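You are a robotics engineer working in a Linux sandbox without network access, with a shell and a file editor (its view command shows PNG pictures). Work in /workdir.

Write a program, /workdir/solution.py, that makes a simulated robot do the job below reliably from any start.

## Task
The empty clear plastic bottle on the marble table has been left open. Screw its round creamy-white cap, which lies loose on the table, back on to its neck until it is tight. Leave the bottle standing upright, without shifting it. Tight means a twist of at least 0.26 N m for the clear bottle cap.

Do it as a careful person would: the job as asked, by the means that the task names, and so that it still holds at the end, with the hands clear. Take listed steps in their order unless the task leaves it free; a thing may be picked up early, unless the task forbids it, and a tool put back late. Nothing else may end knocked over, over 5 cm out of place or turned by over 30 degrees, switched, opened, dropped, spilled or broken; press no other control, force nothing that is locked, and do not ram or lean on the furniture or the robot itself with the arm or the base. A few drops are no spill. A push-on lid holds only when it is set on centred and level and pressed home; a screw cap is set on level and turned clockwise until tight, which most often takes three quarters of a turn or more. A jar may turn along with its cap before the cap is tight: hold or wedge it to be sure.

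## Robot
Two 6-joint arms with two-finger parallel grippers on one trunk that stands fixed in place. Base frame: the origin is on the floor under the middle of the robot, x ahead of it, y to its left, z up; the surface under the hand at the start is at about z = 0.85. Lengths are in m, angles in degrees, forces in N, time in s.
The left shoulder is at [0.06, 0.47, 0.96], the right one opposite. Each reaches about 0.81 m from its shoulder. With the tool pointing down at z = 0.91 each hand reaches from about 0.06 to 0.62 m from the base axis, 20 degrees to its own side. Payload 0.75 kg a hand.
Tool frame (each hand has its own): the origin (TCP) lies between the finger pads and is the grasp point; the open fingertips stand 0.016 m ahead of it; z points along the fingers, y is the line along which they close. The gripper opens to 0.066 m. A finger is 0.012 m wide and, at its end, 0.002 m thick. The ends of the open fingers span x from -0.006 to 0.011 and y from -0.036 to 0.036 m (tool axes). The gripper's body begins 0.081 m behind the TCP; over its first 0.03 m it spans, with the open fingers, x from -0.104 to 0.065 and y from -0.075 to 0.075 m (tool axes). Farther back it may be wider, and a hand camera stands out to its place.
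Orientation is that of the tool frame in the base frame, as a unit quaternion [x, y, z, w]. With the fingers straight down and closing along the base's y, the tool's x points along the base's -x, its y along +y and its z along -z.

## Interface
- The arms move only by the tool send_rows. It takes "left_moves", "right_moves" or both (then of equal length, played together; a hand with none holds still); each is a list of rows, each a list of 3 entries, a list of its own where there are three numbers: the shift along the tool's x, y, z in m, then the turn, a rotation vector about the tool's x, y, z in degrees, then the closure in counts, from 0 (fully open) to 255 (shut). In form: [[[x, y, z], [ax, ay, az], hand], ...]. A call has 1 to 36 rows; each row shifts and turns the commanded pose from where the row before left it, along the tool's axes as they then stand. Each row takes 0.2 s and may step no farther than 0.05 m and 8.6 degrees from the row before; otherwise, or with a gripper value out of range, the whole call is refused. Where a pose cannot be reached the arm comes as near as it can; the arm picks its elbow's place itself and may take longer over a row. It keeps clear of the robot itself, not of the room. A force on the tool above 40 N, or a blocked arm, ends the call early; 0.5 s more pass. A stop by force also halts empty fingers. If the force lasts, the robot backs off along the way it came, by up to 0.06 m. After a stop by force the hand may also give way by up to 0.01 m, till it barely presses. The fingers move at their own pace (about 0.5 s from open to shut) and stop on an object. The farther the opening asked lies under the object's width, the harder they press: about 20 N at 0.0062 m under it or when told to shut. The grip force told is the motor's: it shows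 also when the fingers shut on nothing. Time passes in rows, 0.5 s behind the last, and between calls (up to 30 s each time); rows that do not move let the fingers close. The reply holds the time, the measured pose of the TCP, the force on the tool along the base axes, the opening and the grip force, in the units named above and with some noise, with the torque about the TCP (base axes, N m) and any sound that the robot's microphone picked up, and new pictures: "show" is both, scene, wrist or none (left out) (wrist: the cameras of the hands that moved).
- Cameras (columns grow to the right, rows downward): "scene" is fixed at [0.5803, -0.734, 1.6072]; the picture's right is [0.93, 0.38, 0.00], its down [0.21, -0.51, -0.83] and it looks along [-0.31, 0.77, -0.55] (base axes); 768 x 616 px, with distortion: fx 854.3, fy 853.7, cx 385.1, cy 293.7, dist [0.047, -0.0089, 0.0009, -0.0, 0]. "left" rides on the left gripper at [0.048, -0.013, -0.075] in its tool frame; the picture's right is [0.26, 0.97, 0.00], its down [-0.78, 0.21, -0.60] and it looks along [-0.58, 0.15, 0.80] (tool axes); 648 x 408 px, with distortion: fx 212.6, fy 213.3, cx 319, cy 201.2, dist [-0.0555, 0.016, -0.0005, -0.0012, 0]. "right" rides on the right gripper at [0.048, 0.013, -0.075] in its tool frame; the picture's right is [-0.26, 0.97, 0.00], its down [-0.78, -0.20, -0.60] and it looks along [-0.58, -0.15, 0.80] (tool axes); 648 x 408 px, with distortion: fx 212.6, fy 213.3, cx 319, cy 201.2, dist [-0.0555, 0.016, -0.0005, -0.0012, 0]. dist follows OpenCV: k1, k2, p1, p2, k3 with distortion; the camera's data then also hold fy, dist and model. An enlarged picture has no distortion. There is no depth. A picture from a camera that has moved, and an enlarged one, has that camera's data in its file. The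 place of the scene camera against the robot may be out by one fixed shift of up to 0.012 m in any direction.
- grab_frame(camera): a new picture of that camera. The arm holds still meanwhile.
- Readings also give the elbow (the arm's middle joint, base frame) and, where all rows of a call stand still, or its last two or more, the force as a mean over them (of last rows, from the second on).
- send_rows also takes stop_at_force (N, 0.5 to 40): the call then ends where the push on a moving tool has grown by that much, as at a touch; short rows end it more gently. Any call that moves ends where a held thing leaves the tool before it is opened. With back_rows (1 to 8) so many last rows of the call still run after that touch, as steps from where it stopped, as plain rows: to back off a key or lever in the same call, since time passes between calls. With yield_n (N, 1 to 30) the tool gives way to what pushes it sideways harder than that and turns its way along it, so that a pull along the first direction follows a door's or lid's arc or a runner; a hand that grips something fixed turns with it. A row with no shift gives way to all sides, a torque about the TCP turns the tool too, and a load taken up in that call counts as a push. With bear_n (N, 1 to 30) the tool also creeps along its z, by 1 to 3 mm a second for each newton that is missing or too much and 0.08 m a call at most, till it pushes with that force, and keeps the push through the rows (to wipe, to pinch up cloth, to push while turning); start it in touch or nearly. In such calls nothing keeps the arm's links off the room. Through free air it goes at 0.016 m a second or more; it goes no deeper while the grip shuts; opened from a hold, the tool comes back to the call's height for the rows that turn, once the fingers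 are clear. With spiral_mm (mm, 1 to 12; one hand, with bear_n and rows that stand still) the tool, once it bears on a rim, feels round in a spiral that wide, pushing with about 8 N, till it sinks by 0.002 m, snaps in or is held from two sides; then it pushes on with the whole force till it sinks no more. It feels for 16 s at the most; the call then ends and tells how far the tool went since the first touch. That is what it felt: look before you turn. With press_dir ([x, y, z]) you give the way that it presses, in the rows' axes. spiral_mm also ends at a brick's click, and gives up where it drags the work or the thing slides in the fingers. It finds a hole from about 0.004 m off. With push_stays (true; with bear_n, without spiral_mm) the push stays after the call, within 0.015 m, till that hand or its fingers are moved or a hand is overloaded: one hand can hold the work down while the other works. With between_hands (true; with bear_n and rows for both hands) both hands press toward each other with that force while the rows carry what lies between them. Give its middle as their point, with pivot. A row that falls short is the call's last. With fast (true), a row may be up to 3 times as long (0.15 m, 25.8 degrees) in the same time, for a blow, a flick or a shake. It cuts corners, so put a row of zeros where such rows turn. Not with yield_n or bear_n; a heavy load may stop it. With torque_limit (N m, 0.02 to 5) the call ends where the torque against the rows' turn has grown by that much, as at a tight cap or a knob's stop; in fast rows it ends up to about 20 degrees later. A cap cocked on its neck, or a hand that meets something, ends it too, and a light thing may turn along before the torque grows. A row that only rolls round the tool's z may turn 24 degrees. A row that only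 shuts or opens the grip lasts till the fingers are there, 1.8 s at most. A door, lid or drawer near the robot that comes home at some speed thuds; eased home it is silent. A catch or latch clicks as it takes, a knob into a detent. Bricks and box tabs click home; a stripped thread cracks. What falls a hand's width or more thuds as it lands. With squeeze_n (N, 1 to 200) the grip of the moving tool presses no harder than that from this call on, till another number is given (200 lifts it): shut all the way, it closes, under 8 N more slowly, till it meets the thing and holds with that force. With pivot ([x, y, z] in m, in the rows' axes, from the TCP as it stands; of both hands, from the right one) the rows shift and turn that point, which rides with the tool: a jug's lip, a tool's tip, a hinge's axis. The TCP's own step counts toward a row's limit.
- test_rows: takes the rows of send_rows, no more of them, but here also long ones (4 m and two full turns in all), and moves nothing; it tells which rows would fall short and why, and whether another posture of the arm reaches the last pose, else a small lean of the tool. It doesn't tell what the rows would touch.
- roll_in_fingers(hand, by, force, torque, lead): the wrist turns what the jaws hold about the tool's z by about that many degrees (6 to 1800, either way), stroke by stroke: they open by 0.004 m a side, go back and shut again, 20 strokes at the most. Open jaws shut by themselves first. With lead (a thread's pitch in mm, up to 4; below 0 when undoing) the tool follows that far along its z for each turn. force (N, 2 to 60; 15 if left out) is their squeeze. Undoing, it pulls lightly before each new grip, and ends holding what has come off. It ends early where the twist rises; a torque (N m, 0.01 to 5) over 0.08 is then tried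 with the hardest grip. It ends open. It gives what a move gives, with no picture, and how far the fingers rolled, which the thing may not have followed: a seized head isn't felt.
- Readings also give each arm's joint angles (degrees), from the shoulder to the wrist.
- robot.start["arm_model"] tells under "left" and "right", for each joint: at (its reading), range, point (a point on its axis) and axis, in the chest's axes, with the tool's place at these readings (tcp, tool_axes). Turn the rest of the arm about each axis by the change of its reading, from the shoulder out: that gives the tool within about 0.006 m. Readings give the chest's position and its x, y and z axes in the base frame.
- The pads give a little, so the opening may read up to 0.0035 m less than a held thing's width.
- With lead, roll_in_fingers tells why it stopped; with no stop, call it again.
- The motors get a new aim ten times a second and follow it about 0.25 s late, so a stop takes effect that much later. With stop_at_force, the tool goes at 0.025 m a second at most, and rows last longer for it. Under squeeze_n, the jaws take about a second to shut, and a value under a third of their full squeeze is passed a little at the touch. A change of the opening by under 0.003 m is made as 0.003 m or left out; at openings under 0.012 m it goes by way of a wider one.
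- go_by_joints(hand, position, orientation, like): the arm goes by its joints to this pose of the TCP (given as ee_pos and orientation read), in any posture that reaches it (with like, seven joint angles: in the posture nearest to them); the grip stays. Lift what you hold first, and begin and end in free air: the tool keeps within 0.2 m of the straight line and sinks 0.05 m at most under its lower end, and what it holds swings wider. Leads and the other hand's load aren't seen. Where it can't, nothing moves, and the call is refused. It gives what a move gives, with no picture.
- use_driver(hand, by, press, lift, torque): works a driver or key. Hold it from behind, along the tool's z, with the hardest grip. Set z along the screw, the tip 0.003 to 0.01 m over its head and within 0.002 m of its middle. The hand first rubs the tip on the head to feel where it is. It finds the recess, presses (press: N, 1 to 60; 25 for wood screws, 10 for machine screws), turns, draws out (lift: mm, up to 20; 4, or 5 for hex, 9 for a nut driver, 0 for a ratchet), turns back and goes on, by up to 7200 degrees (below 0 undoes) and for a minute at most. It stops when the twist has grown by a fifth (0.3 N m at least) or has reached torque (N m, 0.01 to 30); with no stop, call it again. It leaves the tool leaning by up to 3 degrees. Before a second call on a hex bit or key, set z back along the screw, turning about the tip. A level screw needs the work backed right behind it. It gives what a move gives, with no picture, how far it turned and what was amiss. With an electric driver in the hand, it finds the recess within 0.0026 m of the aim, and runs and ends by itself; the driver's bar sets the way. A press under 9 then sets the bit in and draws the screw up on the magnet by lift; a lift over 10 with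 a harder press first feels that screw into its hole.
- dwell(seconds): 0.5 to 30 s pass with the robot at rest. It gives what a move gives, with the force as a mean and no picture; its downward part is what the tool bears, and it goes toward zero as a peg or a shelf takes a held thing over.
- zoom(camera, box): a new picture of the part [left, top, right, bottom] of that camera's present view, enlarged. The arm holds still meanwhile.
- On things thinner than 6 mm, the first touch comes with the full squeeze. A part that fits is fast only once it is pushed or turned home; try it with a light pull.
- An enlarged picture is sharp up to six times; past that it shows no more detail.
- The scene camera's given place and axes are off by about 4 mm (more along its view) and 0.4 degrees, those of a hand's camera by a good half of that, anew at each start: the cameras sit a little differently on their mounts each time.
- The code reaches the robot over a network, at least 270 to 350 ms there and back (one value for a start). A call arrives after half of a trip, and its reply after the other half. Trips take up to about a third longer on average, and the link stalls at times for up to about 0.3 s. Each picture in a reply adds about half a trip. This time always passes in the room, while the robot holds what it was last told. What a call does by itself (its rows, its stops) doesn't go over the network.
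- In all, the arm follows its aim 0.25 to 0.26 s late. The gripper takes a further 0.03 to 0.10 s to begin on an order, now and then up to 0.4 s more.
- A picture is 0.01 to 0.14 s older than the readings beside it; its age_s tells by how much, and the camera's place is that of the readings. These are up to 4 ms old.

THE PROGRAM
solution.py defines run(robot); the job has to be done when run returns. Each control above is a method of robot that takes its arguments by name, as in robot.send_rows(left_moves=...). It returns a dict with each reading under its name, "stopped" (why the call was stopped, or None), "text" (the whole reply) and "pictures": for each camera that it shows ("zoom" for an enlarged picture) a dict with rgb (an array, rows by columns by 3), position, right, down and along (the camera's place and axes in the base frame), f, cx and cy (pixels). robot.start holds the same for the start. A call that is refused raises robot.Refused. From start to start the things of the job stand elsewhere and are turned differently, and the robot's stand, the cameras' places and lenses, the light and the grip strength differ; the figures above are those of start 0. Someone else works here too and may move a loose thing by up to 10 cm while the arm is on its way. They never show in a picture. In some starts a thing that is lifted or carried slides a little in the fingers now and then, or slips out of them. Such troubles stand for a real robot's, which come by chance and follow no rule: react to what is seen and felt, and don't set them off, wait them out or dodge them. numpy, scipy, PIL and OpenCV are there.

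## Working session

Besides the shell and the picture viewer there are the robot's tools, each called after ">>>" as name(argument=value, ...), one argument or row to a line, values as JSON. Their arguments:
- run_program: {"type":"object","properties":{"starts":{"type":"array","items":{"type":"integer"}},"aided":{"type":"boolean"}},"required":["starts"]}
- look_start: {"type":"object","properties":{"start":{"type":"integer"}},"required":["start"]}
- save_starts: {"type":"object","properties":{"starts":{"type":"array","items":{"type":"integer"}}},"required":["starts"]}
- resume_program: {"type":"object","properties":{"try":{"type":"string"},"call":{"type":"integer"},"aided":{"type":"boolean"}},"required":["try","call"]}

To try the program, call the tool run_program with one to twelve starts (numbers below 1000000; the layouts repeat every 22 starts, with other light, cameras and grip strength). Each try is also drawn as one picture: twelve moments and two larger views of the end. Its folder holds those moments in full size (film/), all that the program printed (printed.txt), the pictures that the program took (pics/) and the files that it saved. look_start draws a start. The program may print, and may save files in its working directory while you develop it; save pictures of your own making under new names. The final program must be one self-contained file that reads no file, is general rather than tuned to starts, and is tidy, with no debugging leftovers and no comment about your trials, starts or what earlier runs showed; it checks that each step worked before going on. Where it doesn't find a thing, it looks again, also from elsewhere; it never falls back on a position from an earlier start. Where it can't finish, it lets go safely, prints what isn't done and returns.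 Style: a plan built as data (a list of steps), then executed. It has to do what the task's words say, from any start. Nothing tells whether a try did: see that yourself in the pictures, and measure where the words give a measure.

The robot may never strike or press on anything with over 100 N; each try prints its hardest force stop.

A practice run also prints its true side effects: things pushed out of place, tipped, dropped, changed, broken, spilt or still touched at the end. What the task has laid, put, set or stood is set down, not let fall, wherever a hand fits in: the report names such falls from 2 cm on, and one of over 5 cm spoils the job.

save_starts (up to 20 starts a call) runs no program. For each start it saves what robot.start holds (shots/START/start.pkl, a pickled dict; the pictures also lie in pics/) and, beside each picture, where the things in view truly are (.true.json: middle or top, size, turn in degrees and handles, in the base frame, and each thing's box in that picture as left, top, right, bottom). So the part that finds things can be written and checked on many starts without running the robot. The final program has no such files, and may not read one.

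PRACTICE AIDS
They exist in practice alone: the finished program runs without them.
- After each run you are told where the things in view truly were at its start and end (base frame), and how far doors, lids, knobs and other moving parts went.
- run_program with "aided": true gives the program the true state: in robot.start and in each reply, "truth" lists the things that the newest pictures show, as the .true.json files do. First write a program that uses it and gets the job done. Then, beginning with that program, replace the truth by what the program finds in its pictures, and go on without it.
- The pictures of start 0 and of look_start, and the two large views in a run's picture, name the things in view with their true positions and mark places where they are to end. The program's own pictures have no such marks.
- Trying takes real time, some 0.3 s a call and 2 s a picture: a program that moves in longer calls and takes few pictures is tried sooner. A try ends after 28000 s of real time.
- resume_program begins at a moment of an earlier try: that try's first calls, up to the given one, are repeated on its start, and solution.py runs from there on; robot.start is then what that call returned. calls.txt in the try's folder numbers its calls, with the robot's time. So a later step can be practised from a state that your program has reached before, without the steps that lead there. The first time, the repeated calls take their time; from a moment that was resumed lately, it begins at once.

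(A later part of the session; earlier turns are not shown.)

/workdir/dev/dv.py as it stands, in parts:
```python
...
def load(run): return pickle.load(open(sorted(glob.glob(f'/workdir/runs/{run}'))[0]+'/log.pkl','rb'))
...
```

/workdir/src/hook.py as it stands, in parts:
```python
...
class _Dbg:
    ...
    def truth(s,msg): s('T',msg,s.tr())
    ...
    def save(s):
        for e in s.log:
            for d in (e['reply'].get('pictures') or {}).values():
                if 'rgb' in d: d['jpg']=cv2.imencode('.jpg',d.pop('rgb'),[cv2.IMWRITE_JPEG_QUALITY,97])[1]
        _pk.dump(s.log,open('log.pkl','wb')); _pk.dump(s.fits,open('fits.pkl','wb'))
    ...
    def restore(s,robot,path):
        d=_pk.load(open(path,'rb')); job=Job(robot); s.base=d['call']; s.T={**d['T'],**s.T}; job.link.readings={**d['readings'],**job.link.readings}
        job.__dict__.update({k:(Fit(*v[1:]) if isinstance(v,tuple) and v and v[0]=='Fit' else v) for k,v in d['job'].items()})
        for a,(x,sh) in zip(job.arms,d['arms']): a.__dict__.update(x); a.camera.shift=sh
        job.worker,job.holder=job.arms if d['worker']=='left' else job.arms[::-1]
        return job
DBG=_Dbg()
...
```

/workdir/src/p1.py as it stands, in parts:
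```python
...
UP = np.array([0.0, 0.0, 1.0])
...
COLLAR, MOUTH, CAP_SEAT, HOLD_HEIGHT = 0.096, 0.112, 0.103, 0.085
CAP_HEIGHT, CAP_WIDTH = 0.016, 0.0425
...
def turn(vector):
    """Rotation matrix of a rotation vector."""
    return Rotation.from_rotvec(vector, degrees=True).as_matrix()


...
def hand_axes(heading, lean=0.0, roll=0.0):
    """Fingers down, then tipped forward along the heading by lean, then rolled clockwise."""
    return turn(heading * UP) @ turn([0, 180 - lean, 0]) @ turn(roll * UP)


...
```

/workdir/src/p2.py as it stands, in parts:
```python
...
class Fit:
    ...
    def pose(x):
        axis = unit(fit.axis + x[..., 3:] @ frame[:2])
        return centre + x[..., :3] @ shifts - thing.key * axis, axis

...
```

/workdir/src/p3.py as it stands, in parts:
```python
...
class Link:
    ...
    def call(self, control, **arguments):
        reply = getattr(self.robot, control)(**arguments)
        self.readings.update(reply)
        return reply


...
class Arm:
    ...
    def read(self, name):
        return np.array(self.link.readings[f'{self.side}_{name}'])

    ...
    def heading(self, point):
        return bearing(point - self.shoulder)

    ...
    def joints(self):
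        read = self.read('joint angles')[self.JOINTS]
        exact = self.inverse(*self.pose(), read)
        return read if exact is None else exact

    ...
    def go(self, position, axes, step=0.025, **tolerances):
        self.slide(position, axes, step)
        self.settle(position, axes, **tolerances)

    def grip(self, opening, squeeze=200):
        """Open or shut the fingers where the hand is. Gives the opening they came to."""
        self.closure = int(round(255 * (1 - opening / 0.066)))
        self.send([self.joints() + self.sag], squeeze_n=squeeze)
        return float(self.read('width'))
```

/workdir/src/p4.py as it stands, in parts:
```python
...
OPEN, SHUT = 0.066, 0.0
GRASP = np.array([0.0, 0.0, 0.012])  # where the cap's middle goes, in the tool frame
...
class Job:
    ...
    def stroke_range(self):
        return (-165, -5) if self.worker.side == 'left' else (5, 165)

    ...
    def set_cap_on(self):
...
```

```bash
cd /workdir && dev/lg 018 | grep -v settle
```

```text
runs/018_start0
[75] T grip 0.0426 tle[0.271, 0.094, 0.906] y-169.0 t0 cap[0.271, 0.094, 0.96] y-106.0 t0
[76] T q6 145.4 dp [-0.2 -0.3 -0.6] Tz 0.13 HT -0.08 tle[0.271, 0.094, 0.906] y-169.0 t0 cap[0.271, 0.094, 0.96] y-125.0 t0
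[77] T q6 125.1 dp [-0.4 -0.5 -1.3] Tz 0.13 HT 0.04 tle[0.271, 0.094, 0.906] y-169.0 t0 cap[0.271, 0.094, 0.96] y-146.0 t0
[78] T q6 105.0 dp [-0.5 -0.4 -1.9] Tz 0.11 HT 0.0 tle[0.272, 0.094, 0.906] y-169.0 t0 cap[0.272, 0.093, 0.959] y-166.0 t0
[79] T q6 84.9 dp [-0.4 -0.1 -2.4] Tz 0.06 HT 0.12 tle[0.272, 0.093, 0.906] y-169.0 t0 cap[0.272, 0.093, 0.959] y174.0 t0
[80] T q6 65.2 dp [-0.2 0.1 -2.6] Tz 0.09 HT 0.04 tle[0.273, 0.093, 0.906] y-169.0 t0 cap[0.273, 0.093, 0.959] y154.0 t0
[81] T q6 45.0 dp [ 0.7 0.3 -2.9] Tz 0.13 HT -0.02 tle[0.274, 0.093, 0.906] y-169.0 t1 cap[0.274, 0.092, 0.959] y134.0 t1
[82] T q6 25.2 dp [ 1.8 0.8 -3.6] Tz 0.12 HT -0.02 tle[0.274, 0.093, 0.906] y-170.0 t1 cap[0.274, 0.092, 0.959] y114.0 t1
[83] T q6 5.1 dp [ 2.2 1.2 -4.4] Tz 0.07 HT 0.04 tle[0.274, 0.093, 0.906] y-170.0 t1 cap[0.274, 0.092, 0.958] y94.0 t1
[84] T open tle[0.274, 0.093, 0.906] y-169.0 t0 cap[0.274, 0.093, 0.958] y94.0 t0
[92] T grip 0.0429 tle[0.273, 0.094, 0.906] y-169.0 t0 cap[0.272, 0.093, 0.958] y94.0 t0
[93] T q6 145.0 dp [ 0.4 -0.4 -0.6] Tz 0.12 HT 0.0 tle[0.273, 0.093, 0.906] y-169.0 t0 cap[0.273, 0.093, 0.958] y74.0 t0
[94] T q6 125.0 dp [ 0.5 -0.3 -1.2] Tz 0.14 HT 0.02 tle[0.273, 0.093, 0.906] y-169.0 t0 cap[0.273, 0.093, 0.958] y54.0 t0
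[95] T q6 105.0 dp [ 0.4 -0.2 -1.7] Tz 0.07 HT 0.0 tle[0.273, 0.093, 0.906] y-169.0 t0 cap[0.273, 0.093, 0.958] y33.0 t0
[96] T q6 84.7 dp [ 0.6 -0.5 -2.3] Tz 0.11 HT -0.03 tle[0.273, 0.093, 0.906] y-169.0 t0 cap[0.273, 0.093, 0.957] y13.0 t0
[97] T q6 66.4 dp [ 0.9 -0.6 -2.6] Tz 0.43 HT -0.3 tle[0.273, 0.093, 0.906] y-169.0 t0 cap[0.273, 0.093, 0.957] y-6.0 t0
[98] T q6 58.8 dp [ 1.1 -0.6 -2.8] Tz 0.56 HT -0.41 tle[0.273, 0.093, 0.906] y-169.0 t0 cap[0.273, 0.093, 0.957] y-13.0 t0
[99] T open tle[0.273, 0.093, 0.906] y-169.0 t0 cap[0.273, 0.093, 0.957] y-13.0 t0
```

```bash
cd /workdir && ls runs | head -30; for d in runs/007* runs/008* runs/009*; do echo $d; ls $d | tr '\n' ' '; echo; done; tail -40 runs/008_start0/log.txt 2>/dev/null | cut -c1-220
```

```text
003_start0
004_start0
005_start0
006_start0
007_start0
008_start0
009_start0
010_start1
010_start10
010_start14
010_start15
010_start2
010_start20
010_start3
010_start4
010_start5
010_start7
011_start3
012_start4
013_start0
014_start0
015_start0
016_start0
017_start0
018_start0
runs/007_start0
calls.txt film film.png log.pkl log.txt pics printed.txt seated.pkl solution.py turned.pkl 
runs/008_start0
calls.txt film film.png log.pkl log.txt pics printed.txt regrip.pkl solution.py turned.pkl 
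runs/009_start0
calls.txt film film.png log.pkl log.txt pics printed.txt solution.py turned.pkl 
   T 0 ([0.263, 0.096, 0.907], -168.0, 2, {}) ([0.262, 0.097, 0.961], -107.0, 2, {})
   FT left [0.262  0.0998 0.9714] [6.8, -10.2, 7.8] [0.43, 0.34, -0.03] 0.0422 19.9 -0.1
hand left 0.0551 0.0
   T 1 ([0.263, 0.096, 0.907], -168.0, 2, {}) ([0.262, 0.098, 0.961], -107.0, 2, {})
   FT left [0.2654 0.1019 0.972 ] [8.1, -7.5, 7.8] [0.47, 0.25, -0.13] 0.0551 0.0 -0.4
go 2 left [-1.8  1.5  0.1] [-0.1 -0.  -0.1] q [ 61.  14.  89.   0.  78. 120.] c [-0.11  0.07 -0.66 -0.01  0.17 -0.02]
go 3 left [ 0.1 -0.3 -0.3] [ 0.  -0.2  0.2] q [ 61.  14.  88.  -0.  79. 120.] c [-0.22  0.05 -0.69  0.21  0.3  -0.35]
   T 3 ([0.264, 0.096, 0.907], -168.0, 2, {}) ([0.263, 0.097, 0.961], -107.0, 2, {})
hand left 0.0429 20.2
   T 4 ([0.262, 0.097, 0.907], -168.0, 2, {}) ([0.261, 0.097, 0.962], -105.0, 2, {})
   FT left [0.2623 0.0993 0.9736] [-5.4, 9.1, -0.6] [-0.32, -0.31, 0.0] 0.0429 20.2 120.3
KEEP regrip.pkl 4
   T 5 ([0.263, 0.096, 0.907], -168.0, 2, {}) ([0.261, 0.098, 0.962], -125.0, 2, {})
   FT left [0.2631 0.0993 0.9733] [3.0, -5.3, 4.1] [0.33, 0.17, 0.17] 0.0429 19.7 100.9
   T 6 ([0.263, 0.096, 0.907], -168.0, 2, {}) ([0.263, 0.098, 0.961], -144.0, 2, {})
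   FT left [0.2644 0.099  0.9729] [2.5, -5.6, 5.3] [0.21, 0.04, 0.18] 0.0429 20.0 81.0
   T 7 ([0.263, 0.095, 0.907], -168.0, 2, {}) ([0.263, 0.098, 0.961], -164.0, 3, {})
   FT left [0.2647 0.0985 0.9725] [6.9, -10.2, 14.1] [0.74, 0.32, 0.39] 0.0429 20.3 61.6
   T 8 ([0.264, 0.096, 0.907], -168.0, 3, {}) ([0.264, 0.098, 0.961], 179.0, 2, {})
   FT left [0.2644 0.0985 0.9724] [2.9, -2.6, 4.0] [-0.28, -0.1, 0.26] 0.0429 19.7 41.7
   T 9 ([0.267, 0.094, 0.907], -169.0, 3, {}) ([0.267, 0.097, 0.961], 169.0, 3, {})
   FT left [0.2651 0.0992 0.9723] [3.4, -4.8, 15.0] [0.14, 0.16, 0.59] 0.0426 18.5 22.7
shot right 11
KEEP turned.pkl 11
  # 12 roll_in_fingers the twist at the wrist rose to the torque asked for ['fingers rolled: 4.0', 'strokes: 2', 'stopped: the twist at the wrist rose to the torque asked for']
   T 12 ([0.261, 0.097, 0.908], -168.0, 4, {}) ([0.259, 0.1, 0.961], 166.0, 4, {})
   FT left [0.2664 0.1002 0.9733] [-1.5, 7.0, -2.1] [-0.19, -0.28, -0.14] 0.0638 0.1 -10.6
  # 13 roll_in_fingers the grip shut on nothing ['fingers rolled: 7.0', 'strokes: 1', 'stopped: the grip shut on nothing']
   T 13 ([0.262, 0.096, 0.908], -168.0, 4, {}) ([0.26, 0.1, 0.961], 158.0, 4, {})
   FT left [0.2636 0.0956 0.9637] [-0.7, 0.5, 5.4] [-0.09, 0.05, 0.14] 0.054 12.7 -64.7
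  # 14 roll_in_fingers the jaws are shut, and hold nothing ['fingers rolled: 0.0', 'strokes: 0', 'stopped: the jaws are shut, and hold nothing']
   T 14 ([0.262, 0.096, 0.908], -168.0, 4, {}) ([0.261, 0.099, 0.961], 158.0, 4, {})
   FT left [0.2636 0.0957 0.9636] [1.2, -0.6, 8.1] [0.24, 0.24, 0.2] 0.0536 20.6 -64.4
shot right 16
```

```bash
cd /workdir && grep -n "T \|KEEP\|#" runs/007_start0/log.txt | tail -42 | cut -c1-200; head -3 runs/008_start0/calls.txt; cat runs/008_start0/printed.txt | head
```

```text
2:   T 0 ([0.263, 0.095, 0.907], -170.0, 2, {}) ([0.263, 0.097, 0.982], -106.0, 0, {})
3:   FT left [0.2625 0.0995 0.9918] [0.1, 0.6, -3.1] [-0.05, 0.06, -0.01] 0.0422 19.9 0.6
4:  # 1 send_rows stopped in row 10 (left hand): it sank and bears again, or is held from two sides; the commanded pose is now the measured one ['the left tool went since the first touch: [-0.0022, 0.
5:   T 1 ([0.263, 0.096, 0.907], -168.0, 2, {}) ([0.262, 0.097, 0.961], -107.0, 2, {})
6:   FT left [0.2619 0.0999 0.9713] [7.2, -10.5, 7.9] [0.45, 0.23, 0.01] 0.0422 20.2 -0.1
8:KEEP seated.pkl 3
9:   T 4 ([0.263, 0.096, 0.907], -168.0, 2, {}) ([0.263, 0.097, 0.961], -127.0, 2, {})
10:   FT left [0.2628 0.1003 0.9713] [2.7, -1.7, 6.5] [0.31, -0.16, 0.1] 0.0422 19.7 -21.2
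11:   T 5 ([0.263, 0.095, 0.907], -168.0, 2, {}) ([0.263, 0.097, 0.961], -147.0, 2, {})
12:   FT left [0.2633 0.1005 0.971 ] [-6.2, 14.2, 7.6] [-0.12, -0.31, 0.09] 0.0422 19.4 -42.8
13:  # 6 send_rows stopped in row 4 (left hand): the torque grew by the amount asked; the commanded pose is now the measured one ['stopped in row 4 (left hand): the torque grew by the amount asked; th
14:   T 6 ([0.264, 0.095, 0.907], -168.0, 2, {}) ([0.263, 0.097, 0.961], -165.0, 2, {})
15:   FT left [0.2645 0.1    0.9707] [-3.8, 5.0, -2.4] [-0.25, -0.27, 0.0] 0.0422 19.4 -62.0
17:KEEP turned.pkl 8
1 2.7 s send_rows
2 5.1 s send_rows
3 9.2 s send_rows
```

```bash
cd /workdir && cat > src/x3.py <<'EOF'
def run(robot):
    job=DBG.restore(robot,'/workdir/runs/015_start0/set_cap_on.pkl')
    arm=job.worker; side=arm.side
    def rows(rs,msg='',**kw):
        r=job.link.call('send_rows',**{side+'_moves':[[a,b,255] for a,b in rs]+[[[0,0,0],[0,0,0],255]]*3},**kw)
        p,R=arm.pose(); arm.aim=arm.joints()+arm.sag
        DBG.truth(f"{msg} q6 {arm.read('joint angles')[6]} z {(p-job.bottle)[2]*1000:.1f} Fz {arm.read('contact_force')[2]} Tz {arm.read('wrist_torque')[2]}")
        return arm.read('wrist_torque')[2]
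    O=[0,0,0]
    try:
        first,last=job.stroke_range()
        h=arm.heading(job.bottle)
        z=CAP_SEAT+CAP_HEIGHT/2+GRASP[2]-0.001
        axes=hand_axes(h,0,first+10)
        c=job.bottle+z*UP
        arm.go(c+0.02*UP,axes)
        for tilt in (2,3,4,6):
            DBG('=== tilt',tilt)
            arm.go(c,axes,step=0.008,along=0.001)
            w=arm.grip(SHUT); DBG.truth(f'grip {w}')
            arm.go(c+0.005*UP,axes,step=0.003,along=0.001); DBG.truth('lifted')
            A=axes@turn([tilt,0,0])
            arm.go(c+0.005*UP+axes@GRASP-A@GRASP,A,step=0.003,along=0.001); DBG.truth('tilted')
            rows([(O,O)]*8,'pressed',bear_n=5)
            arm.grip(0.056); DBG.truth('open')
            arm.go(c,axes,step=0.008,along=0.001)
            w=arm.grip(SHUT); DBG.truth(f'grip {w}')
            n=0
            for k in range(6):
                n+=1
                if rows([(O,[0,0,10])]*2,bear_n=4)>0.25: break
            rows([([0,0,-0.00011],[0,0,-10])]*(2*n),'back')
            arm.grip(0.056); DBG.truth('open')
    except Failed as e: DBG('FAILED',e); print('FAILED',e)
    finally: DBG.save()
EOF
dev/mk x3
```

```text
889 solution.py
```

>>> resume_program(
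  try="015_start0",
  call=67,
  aided=true,
)

```text
start 0: the program ran to its end; ended at 270 s after 106 calls; force stops 0; side effects: clear bottle is still touched; picture: runs/019_start0/film.png
truly, at the start (base frame, m): clear bottle middle [0.27, 0.092, 0.906], turned -170.0 degrees; clear bottle cap middle [0.47, 0.06, 0.858], turned -90.0 degrees; scale tare button middle [0.544, 0.115, 0.869], slid to -0.0 (shut 0.0, open 0.002); steel plate middle [0.583, -0.153, 0.864], turned -90.0 degrees; steel plate middle [0.583, -0.152, 0.86], turned -90.0 degrees; clean paper cup middle [0.55, 0.35, 0.892], turned -80.0 degrees; clean paper cup middle [0.54, 0.445, 0.892], turned -125.0 degrees; mint-stained paper cup middle [0.544, -0.316, 0.892], turned -90.0 degrees; scale middle [0.63, 0.17, 0.859], turned -90.0 degrees
truly, at the end (base frame, m): clear bottle middle [0.272, 0.094, 0.906], turned -169.0 degrees; clear bottle cap middle [0.272, 0.094, 0.96], turned -107.0 degrees; scale tare button middle [0.544, 0.115, 0.869], slid to -0.0 (shut 0.0, open 0.002); scale middle [0.63, 0.17, 0.859], turned -90.0 degrees; clean paper cup middle [0.55, 0.35, 0.892], turned -80.0 degrees; steel plate middle [0.583, -0.153, 0.864], turned -90.0 degrees; steel plate middle [0.583, -0.152, 0.86], turned -90.0 degrees; clean paper cup middle [0.54, 0.445, 0.892], turned -125.0 degrees
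truly, parts that move: scale tare button slides from 0 (shut) to 2 (open) mm: -0 at the start, -0 to -0 on the way, -0 at the end
```

```bash
cd /workdir && dev/lg 019 | grep -v settle
```

```text
runs/019_start0
[71] === tilt 2
[76] T grip 0.0422 tle[0.271, 0.094, 0.906] y-169.0 t0 cap[0.271, 0.094, 0.96] y-106.0 t0
[78] T lifted tle[0.271, 0.094, 0.906] y-169.0 t0 cap[0.271, 0.094, 0.965] y-106.0 t0
[80] T tilted tle[0.271, 0.095, 0.906] y-169.0 t0 cap[0.271, 0.094, 0.965] y-107.0 t2
[81] T pressed q6 156.2 z 122.4 Fz 11.4 Tz 0.05 tle[0.271, 0.094, 0.906] y-169.0 t0 cap[0.272, 0.092, 0.961] y-106.0 t2
[82] T open tle[0.271, 0.094, 0.906] y-169.0 t0 cap[0.271, 0.094, 0.96] y-106.0 t0
[85] T grip 0.0422 tle[0.271, 0.094, 0.906] y-169.0 t0 cap[0.271, 0.095, 0.96] y-108.0 t0
[86] T q6 135.2 z 121.5 Fz 15.6 Tz 0.1 tle[0.271, 0.094, 0.906] y-169.0 t0 cap[0.271, 0.094, 0.96] y-127.0 t0
[87] T q6 115.6 z 121.3 Fz 7.4 Tz 0.09 tle[0.271, 0.094, 0.906] y-169.0 t0 cap[0.271, 0.094, 0.96] y-147.0 t0
[88] T q6 95.5 z 121.1 Fz 12.8 Tz 0.06 tle[0.272, 0.094, 0.906] y-169.0 t0 cap[0.272, 0.094, 0.96] y-167.0 t0
[89] T q6 75.3 z 120.8 Fz 14.2 Tz 0.09 tle[0.272, 0.094, 0.906] y-169.0 t0 cap[0.272, 0.094, 0.959] y173.0 t0
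[90] T q6 55.4 z 120.6 Fz 16.0 Tz 0.13 tle[0.272, 0.094, 0.906] y-169.0 t0 cap[0.272, 0.094, 0.959] y153.0 t0
[91] T q6 35.1 z 120.4 Fz 15.3 Tz 0.06 tle[0.272, 0.094, 0.906] y-169.0 t0 cap[0.272, 0.094, 0.959] y133.0 t0
[92] T back q6 154.8 z 121.3 Fz 8.6 Tz -0.06 tle[0.272, 0.094, 0.906] y-169.0 t0 cap[0.273, 0.093, 0.96] y-108.0 t0
[93] T open tle[0.272, 0.094, 0.906] y-169.0 t0 cap[0.273, 0.093, 0.96] y-108.0 t0
[93] === tilt 3
[99] T grip 0.0422 tle[0.272, 0.094, 0.906] y-169.0 t0 cap[0.272, 0.093, 0.96] y-107.0 t0
[101] T lifted tle[0.272, 0.094, 0.906] y-169.0 t0 cap[0.271, 0.093, 0.965] y-107.0 t0
[106] T tilted tle[0.272, 0.094, 0.906] y-169.0 t0 cap[0.271, 0.092, 0.966] y-108.0 t3
[107] T pressed q6 156.2 z 121.0 Fz 17.5 Tz 0.02 tle[0.272, 0.094, 0.906] y-169.0 t0 cap[0.272, 0.094, 0.96] y-108.0 t0
[108] T open tle[0.272, 0.094, 0.906] y-169.0 t0 cap[0.272, 0.094, 0.96] y-108.0 t0
[112] T grip 0.0422 tle[0.272, 0.094, 0.906] y-169.0 t0 cap[0.271, 0.094, 0.96] y-108.0 t0
[113] T q6 135.4 z 120.3 Fz 11.7 Tz 0.08 tle[0.271, 0.094, 0.906] y-169.0 t0 cap[0.271, 0.094, 0.96] y-127.0 t0
[114] T q6 115.4 z 120.0 Fz 14.5 Tz 0.05 tle[0.272, 0.094, 0.906] y-169.0 t0 cap[0.271, 0.094, 0.96] y-147.0 t0
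[115] T q6 95.4 z 119.9 Fz 14.1 Tz 0.06 tle[0.272, 0.094, 0.906] y-169.0 t0 cap[0.271, 0.094, 0.96] y-167.0 t0
[116] T q6 75.3 z 119.7 Fz 13.3 Tz 0.04 tle[0.272, 0.094, 0.906] y-169.0 t0 cap[0.271, 0.094, 0.959] y173.0 t0
[117] T q6 55.3 z 119.4 Fz 14.0 Tz 0.09 tle[0.272, 0.094, 0.906] y-169.0 t0 cap[0.272, 0.094, 0.959] y153.0 t0
[118] T q6 35.4 z 118.9 Fz 15.3 Tz 0.05 tle[0.272, 0.094, 0.906] y-169.0 t0 cap[0.272, 0.094, 0.959] y133.0 t0
[119] T back q6 155.1 z 119.9 Fz 14.4 Tz -0.02 tle[0.272, 0.094, 0.906] y-169.0 t0 cap[0.272, 0.094, 0.96] y-107.0 t0
[120] T open tle[0.272, 0.094, 0.906] y-169.0 t0 cap[0.272, 0.094, 0.96] y-107.0 t0
[120] === tilt 4
[125] T grip 0.0422 tle[0.271, 0.094, 0.906] y-169.0 t0 cap[0.271, 0.095, 0.961] y-108.0 t0
[126] T lifted tle[0.271, 0.095, 0.906] y-169.0 t0 cap[0.27, 0.095, 0.965] y-108.0 t1
[131] T tilted tle[0.271, 0.095, 0.906] y-169.0 t0 cap[0.271, 0.095, 0.965] y-109.0 t5
[132] T pressed q6 157.4 z 122.8 Fz 19.8 Tz 0.06 tle[0.272, 0.094, 0.906] y-169.0 t0 cap[0.272, 0.094, 0.961] y-108.0 t5
[133] T open tle[0.272, 0.094, 0.906] y-169.0 t0 cap[0.272, 0.094, 0.96] y-108.0 t0
[135] T grip 0.0422 tle[0.271, 0.094, 0.906] y-169.0 t0 cap[0.271, 0.095, 0.96] y-108.0 t0
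[136] T q6 134.9 z 122.2 Fz 10.5 Tz 0.08 tle[0.272, 0.094, 0.906] y-169.0 t0 cap[0.272, 0.094, 0.96] y-127.0 t0
[137] T q6 114.7 z 122.0 Fz 7.5 Tz 0.13 tle[0.272, 0.094, 0.906] y-169.0 t0 cap[0.272, 0.094, 0.96] y-147.0 t0
[138] T q6 95.1 z 121.8 Fz 11.9 Tz 0.1 tle[0.272, 0.094, 0.906] y-169.0 t0 cap[0.272, 0.094, 0.96] y-167.0 t0
[139] T q6 75.3 z 121.6 Fz 11.1 Tz 0.07 tle[0.272, 0.094, 0.906] y-169.0 t0 cap[0.272, 0.094, 0.959] y173.0 t0
[140] T q6 55.3 z 121.3 Fz 11.0 Tz 0.12 tle[0.272, 0.094, 0.906] y-169.0 t0 cap[0.272, 0.094, 0.959] y153.0 t0
[141] T q6 34.9 z 121.1 Fz 13.5 Tz 0.06 tle[0.272, 0.094, 0.906] y-169.0 t0 cap[0.272, 0.094, 0.959] y133.0 t0
[142] T back q6 154.6 z 122.2 Fz 4.8 Tz -0.02 tle[0.272, 0.094, 0.906] y-169.0 t0 cap[0.273, 0.094, 0.96] y-107.0 t0
[143] T open tle[0.272, 0.094, 0.906] y-169.0 t0 cap[0.273, 0.094, 0.96] y-107.0 t0
[143] === tilt 6
[148] T grip 0.0422 tle[0.272, 0.094, 0.906] y-169.0 t0 cap[0.271, 0.094, 0.96] y-107.0 t0
[152] T lifted tle[0.272, 0.094, 0.906] y-169.0 t0 cap[0.271, 0.094, 0.967] y-107.0 t0
[160] T tilted tle[0.271, 0.094, 0.906] y-169.0 t0 cap[0.271, 0.094, 0.967] y-107.0 t2
[161] T pressed q6 158.7 z 120.2 Fz 12.5 Tz -0.01 tle[0.271, 0.094, 0.906] y-169.0 t0 cap[0.271, 0.094, 0.96] y-107.0 t1
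[162] T open tle[0.272, 0.094, 0.906] y-169.0 t0 cap[0.272, 0.094, 0.96] y-107.0 t0
[165] T grip 0.0422 tle[0.271, 0.094, 0.906] y-169.0 t0 cap[0.271, 0.094, 0.96] y-107.0 t0
[166] T q6 134.9 z 122.3 Fz 5.4 Tz 0.11 tle[0.271, 0.094, 0.906] y-169.0 t0 cap[0.271, 0.094, 0.96] y-126.0 t0
[167] T q6 115.4 z 121.9 Fz 5.4 Tz 0.15 tle[0.271, 0.094, 0.906] y-169.0 t0 cap[0.271, 0.094, 0.96] y-146.0 t0
[168] T q6 95.5 z 121.6 Fz 7.4 Tz 0.08 tle[0.272, 0.094, 0.906] y-169.0 t0 cap[0.272, 0.094, 0.959] y-165.0 t0
[169] T q6 75.1 z 121.4 Fz 3.8 Tz 0.11 tle[0.272, 0.094, 0.906] y-169.0 t0 cap[0.272, 0.094, 0.959] y174.0 t0
[170] T q6 54.9 z 121.2 Fz 1.4 Tz 0.04 tle[0.272, 0.094, 0.906] y-169.0 t0 cap[0.272, 0.094, 0.959] y154.0 t0
[171] T q6 34.9 z 120.9 Fz 16.3 Tz 0.06 tle[0.272, 0.094, 0.906] y-169.0 t0 cap[0.272, 0.094, 0.959] y134.0 t0
[172] T back q6 154.5 z 122.0 Fz 7.6 Tz -0.02 tle[0.272, 0.094, 0.906] y-169.0 t0 cap[0.272, 0.094, 0.96] y-107.0 t0
[173] T open tle[0.272, 0.094, 0.906] y-169.0 t0 cap[0.272, 0.094, 0.96] y-107.0 t0
```

```bash
cd /workdir && python - <<'EOF'
s=open('src/x3.py').read()
s=s.replace("for tilt in (2,3,4,6):","for tilt in (2,3.5,5):")
s=s.replace("""            arm.grip(0.056); DBG.truth('open')
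            arm.go(c,axes,step=0.008,along=0.001)
            w=arm.grip(SHUT); DBG.truth(f'grip {w}')
            n=0""","""            n=0""")
open('src/x3.py','w').write(s)
EOF
dev/mk x3
```

```text
886 solution.py
```

>>> resume_program(
  try="015_start0",
  call=67,
  aided=true,
)

```text
start 0: the program ran to its end; ended at 223 s after 76 calls; force stops 0; side effects: clear bottle is still touched; picture: runs/020_start0/film.png
truly, at the start (base frame, m): clear bottle middle [0.27, 0.092, 0.906], turned -170.0 degrees; clear bottle cap middle [0.47, 0.06, 0.858], turned -90.0 degrees; scale tare button middle [0.544, 0.115, 0.869], slid to -0.0 (shut 0.0, open 0.002); steel plate middle [0.583, -0.153, 0.864], turned -90.0 degrees; steel plate middle [0.583, -0.152, 0.86], turned -90.0 degrees; clean paper cup middle [0.55, 0.35, 0.892], turned -80.0 degrees; clean paper cup middle [0.54, 0.445, 0.892], turned -125.0 degrees; mint-stained paper cup middle [0.544, -0.316, 0.892], turned -90.0 degrees; scale middle [0.63, 0.17, 0.859], turned -90.0 degrees
truly, at the end (base frame, m): clear bottle middle [0.269, 0.097, 0.907], turned -169.0 degrees; clear bottle cap middle [0.268, 0.1, 0.962], turned 135.0 degrees; scale tare button middle [0.544, 0.115, 0.869], slid to -0.0 (shut 0.0, open 0.002); scale middle [0.63, 0.17, 0.859], turned -90.0 degrees; clean paper cup middle [0.55, 0.35, 0.892], turned -80.0 degrees; steel plate middle [0.583, -0.153, 0.864], turned -90.0 degrees; steel plate middle [0.583, -0.152, 0.86], turned -90.0 degrees; clean paper cup middle [0.54, 0.445, 0.892], turned -125.0 degrees
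truly, parts that move: scale tare button slides from 0 (shut) to 2 (open) mm: -0 at the start, -0 to -0 on the way, -0 at the end
```

```bash
cd /workdir && dev/lg 020 | grep -v settle
```

```text
runs/020_start0
[71] === tilt 2
[76] T grip 0.0422 tle[0.271, 0.094, 0.906] y-169.0 t0 cap[0.271, 0.094, 0.96] y-106.0 t0
[80] T lifted tle[0.271, 0.094, 0.906] y-169.0 t0 cap[0.27, 0.094, 0.965] y-107.0 t0
[82] T tilted tle[0.271, 0.094, 0.906] y-169.0 t0 cap[0.271, 0.095, 0.965] y-106.0 t2
[83] T pressed q6 156.3 z 122.1 Fz 11.5 Tz -0.01 tle[0.272, 0.094, 0.906] y-169.0 t0 cap[0.271, 0.094, 0.96] y-105.0 t1
[84] T q6 136.7 z 121.7 Fz 12.1 Tz 0.13 tle[0.272, 0.094, 0.906] y-169.0 t0 cap[0.272, 0.094, 0.96] y-125.0 t1
[85] T q6 116.9 z 121.5 Fz 13.6 Tz 0.11 tle[0.272, 0.094, 0.906] y-169.0 t0 cap[0.272, 0.093, 0.96] y-145.0 t0
[86] T q6 96.7 z 121.3 Fz 10.7 Tz 0.14 tle[0.273, 0.094, 0.906] y-169.0 t0 cap[0.273, 0.093, 0.959] y-165.0 t0
[87] T q6 77.0 z 121.1 Fz 10.4 Tz 0.12 tle[0.273, 0.093, 0.906] y-169.0 t0 cap[0.273, 0.093, 0.959] y175.0 t1
[88] T q6 57.1 z 120.9 Fz 7.4 Tz 0.12 tle[0.274, 0.093, 0.906] y-169.0 t1 cap[0.274, 0.092, 0.959] y155.0 t1
[89] T q6 36.8 z 120.4 Fz 6.0 Tz 0.08 tle[0.274, 0.093, 0.906] y-169.0 t1 cap[0.274, 0.092, 0.959] y135.0 t1
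[90] T back q6 156.1 z 120.9 Fz -3.2 Tz -0.08 tle[0.273, 0.093, 0.906] y-169.0 t0 cap[0.273, 0.093, 0.96] y-106.0 t0
[91] T open tle[0.273, 0.093, 0.906] y-169.0 t0 cap[0.273, 0.093, 0.96] y-106.0 t0
[91] === tilt 3.5
[101] T grip 0.0422 tle[0.273, 0.094, 0.906] y-169.0 t0 cap[0.273, 0.094, 0.96] y-106.0 t0
[110] T lifted tle[0.272, 0.095, 0.91] y-169.0 t0 cap[0.272, 0.095, 0.964] y-106.0 t0
[117] T tilted tle[0.271, 0.095, 0.906] y-169.0 t0 cap[0.271, 0.094, 0.965] y-106.0 t3
[118] T pressed q6 157.4 z 123.3 Fz 13.5 Tz 0.0 tle[0.272, 0.094, 0.906] y-169.0 t1 cap[0.272, 0.093, 0.961] y-106.0 t5
[119] T q6 137.5 z 123.3 Fz 9.8 Tz 0.1 tle[0.272, 0.094, 0.906] y-169.0 t1 cap[0.272, 0.093, 0.961] y-126.0 t5
[120] T q6 117.4 z 123.3 Fz 6.3 Tz 0.04 tle[0.273, 0.094, 0.906] y-169.0 t1 cap[0.273, 0.093, 0.962] y-146.0 t5
[121] T q6 97.3 z 121.9 Fz 8.6 Tz 0.1 tle[0.273, 0.094, 0.906] y-169.0 t0 cap[0.273, 0.093, 0.96] y-166.0 t0
[122] T q6 77.6 z 121.6 Fz 7.2 Tz 0.11 tle[0.274, 0.093, 0.906] y-170.0 t0 cap[0.274, 0.093, 0.96] y174.0 t0
[123] T q6 57.5 z 121.2 Fz 10.3 Tz 0.08 tle[0.274, 0.093, 0.906] y-170.0 t1 cap[0.274, 0.093, 0.96] y154.0 t1
[124] T q6 37.8 z 120.6 Fz 13.6 Tz 0.17 tle[0.274, 0.093, 0.906] y-170.0 t1 cap[0.274, 0.092, 0.96] y134.0 t1
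[125] T back q6 156.5 z 121.1 Fz 2.7 Tz -0.07 tle[0.274, 0.093, 0.906] y-169.0 t0 cap[0.274, 0.094, 0.961] y-107.0 t4
[126] T open tle[0.274, 0.093, 0.906] y-169.0 t0 cap[0.274, 0.093, 0.96] y-107.0 t0
[126] === tilt 5
[129] T grip 0.0422 tle[0.273, 0.094, 0.906] y-169.0 t0 cap[0.272, 0.093, 0.96] y-106.0 t0
[130] T lifted tle[0.272, 0.094, 0.906] y-169.0 t0 cap[0.271, 0.093, 0.966] y-106.0 t0
[134] T tilted tle[0.272, 0.094, 0.906] y-169.0 t0 cap[0.271, 0.092, 0.966] y-106.0 t5
[135] T pressed q6 158.4 z 122.5 Fz 11.3 Tz 0.03 tle[0.272, 0.093, 0.906] y-169.0 t0 cap[0.272, 0.093, 0.961] y-107.0 t5
[136] T q6 139.0 z 122.5 Fz 13.8 Tz 0.12 tle[0.272, 0.093, 0.906] y-169.0 t0 cap[0.272, 0.093, 0.961] y-127.0 t6
[137] T q6 118.7 z 122.8 Fz 10.0 Tz 0.07 tle[0.272, 0.093, 0.906] y-169.0 t0 cap[0.272, 0.093, 0.962] y-147.0 t6
[138] T q6 98.7 z 122.8 Fz 15.0 Tz 0.1 tle[0.272, 0.093, 0.906] y-169.0 t0 cap[0.272, 0.093, 0.962] y-167.0 t6
[139] T q6 78.7 z 122.8 Fz 15.0 Tz 0.1 tle[0.273, 0.093, 0.906] y-169.0 t0 cap[0.272, 0.093, 0.962] y173.0 t5
[140] T q6 58.7 z 122.7 Fz 12.9 Tz 0.09 tle[0.273, 0.093, 0.906] y-169.0 t0 cap[0.272, 0.093, 0.962] y153.0 t5
[141] T q6 38.6 z 121.3 Fz 3.8 Tz -0.02 tle[0.273, 0.093, 0.906] y-169.0 t0 cap[0.273, 0.093, 0.96] y133.0 t1
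[142] T back q6 158.0 z 125.4 Fz 3.6 Tz -0.21 tle[0.267, 0.098, 0.908] y-169.0 t5 cap[0.265, 0.102, 0.962] y135.0 t5
[143] T open tle[0.268, 0.097, 0.908] y-169.0 t3 cap[0.268, 0.1, 0.962] y135.0 t3
```

```bash
cd /workdir && python - <<'EOF'
import json,glob,numpy as np
def lean(p,sh,phi=0):
    for l in range(0,80):
        h=p[:2]-sh[:2]; h=h/np.linalg.norm(h); c,s=np.cos(np.radians(phi)),np.sin(np.radians(phi)); h=np.array([c*h[0]-s*h[1],s*h[0]+c*h[1]])
        z=np.r_[h*np.sin(np.radians(l)),-np.cos(np.radians(l))]
        if np.linalg.norm(p-0.2*z-sh)<0.59: return l
    return 99
for s in range(22):
    T={}
    for f in glob.glob(f'shots/{s}/pics/*.true.json'):
        d=json.load(open(f)); 
        for o in (d if isinstance(d,list) else d.get('things',d.get('truth'))): T[o['name']]=o
    b=np.array(T['clear bottle']['centre']); c=np.array(T['clear bottle cap']['centre'])
    out=f'{s:2d} b {b[:2]} c {c[:2]} d {np.linalg.norm((b-c)[:2]):.3f}'
    for n,sh in (('L',np.array([.06,.47,.96])),('R',np.array([.06,-.47,.96]))):
        out+=f' | {n} cap {lean(c+[0,0,0.03],sh):2d} neck {lean(np.r_[b[:2],0.99],sh):2d}/{lean(np.r_[b[:2],0.98],sh,40):2d} dist {np.linalg.norm((b-sh)[:2]):.2f}'
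    print(out)
EOF
```

```text
 0 b [0.27  0.092] c [0.47 0.06] d 0.203 | L cap  2 neck  0/ 0 dist 0.43 | R cap 27 neck 16/19 dist 0.60
 1 b [ 0.268 -0.018] c [ 0.47 -0.04] d 0.203 | L cap 23 neck  0/ 0 dist 0.53 | R cap  6 neck  0/ 0 dist 0.50
 2 b [ 0.288 -0.084] c [0.47 0.06] d 0.232 | L cap  2 neck 16/19 dist 0.60 | R cap 27 neck  0/ 0 dist 0.45
 3 b [ 0.425 -0.131] c [ 0.52 -0.04] d 0.132 | L cap 32 neck 45/63 dist 0.70 | R cap 16 neck  0/ 0 dist 0.50
 4 b [0.365 0.073] c [0.47 0.06] d 0.106 | L cap  2 neck  0/ 0 dist 0.50 | R cap 27 neck 22/28 dist 0.62
 5 b [ 0.354 -0.072] c [ 0.47 -0.04] d 0.120 | L cap 23 neck 20/25 dist 0.62 | R cap  6 neck  0/ 0 dist 0.49
 6 b [0.372 0.06 ] c [0.52 0.01] d 0.156 | L cap 22 neck  0/ 0 dist 0.52 | R cap 26 neck 20/25 dist 0.62
 7 b [ 0.313 -0.14 ] c [ 0.52 -0.04] d 0.230 | L cap 32 neck 32/42 dist 0.66 | R cap 16 neck  0/ 0 dist 0.42
 8 b [ 0.251 -0.014] c [0.47 0.01] d 0.220 | L cap 12 neck  0/ 0 dist 0.52 | R cap 16 neck  0/ 0 dist 0.49
 9 b [ 0.281 -0.053] c [0.47 0.06] d 0.220 | L cap  2 neck  7/ 8 dist 0.57 | R cap 27 neck  0/ 0 dist 0.47
10 b [0.357 0.051] c [0.47 0.01] d 0.120 | L cap 12 neck  0/ 0 dist 0.51 | R cap 16 neck 16/19 dist 0.60
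11 b [ 0.354 -0.112] c [ 0.47 -0.04] d 0.137 | L cap 23 neck 30/39 dist 0.65 | R cap  6 neck  0/ 0 dist 0.46
12 b [0.287 0.007] c [0.47 0.06] d 0.191 | L cap  2 neck  0/ 0 dist 0.52 | R cap 27 neck  0/ 0 dist 0.53
13 b [0.336 0.031] c [0.52 0.01] d 0.185 | L cap 22 neck  0/ 0 dist 0.52 | R cap 26 neck  9/ 9 dist 0.57
14 b [ 0.326 -0.063] c [0.52 0.01] d 0.207 | L cap 22 neck 15/18 dist 0.60 | R cap 26 neck  0/ 0 dist 0.49
15 b [ 0.306 -0.032] c [0.47 0.01] d 0.169 | L cap 12 neck  5/ 5 dist 0.56 | R cap 16 neck  0/ 0 dist 0.50
16 b [ 0.402 -0.127] c [0.47 0.01] d 0.153 | L cap 12 neck 40/54 dist 0.69 | R cap 16 neck  0/ 0 dist 0.48
17 b [ 0.338 -0.158] c [ 0.52 -0.04] d 0.217 | L cap 32 neck 40/54 dist 0.69 | R cap 16 neck  0/ 0 dist 0.42
18 b [ 0.402 -0.084] c [0.47 0.06] d 0.159 | L cap  2 neck 30/38 dist 0.65 | R cap 27 neck  0/ 0 dist 0.52
19 b [0.302 0.01 ] c [0.47 0.01] d 0.168 | L cap 12 neck  0/ 0 dist 0.52 | R cap 16 neck  0/ 0 dist 0.54
20 b [0.395 0.004] c [0.47 0.11] d 0.130 | L cap  0 neck  9/10 dist 0.57 | R cap 40 neck 11/13 dist 0.58
21 b [ 0.412 -0.172] c [ 0.52 -0.04] d 0.171 | L cap 32 neck 54/99 dist 0.73 | R cap 16 neck  0/ 0 dist 0.46
```

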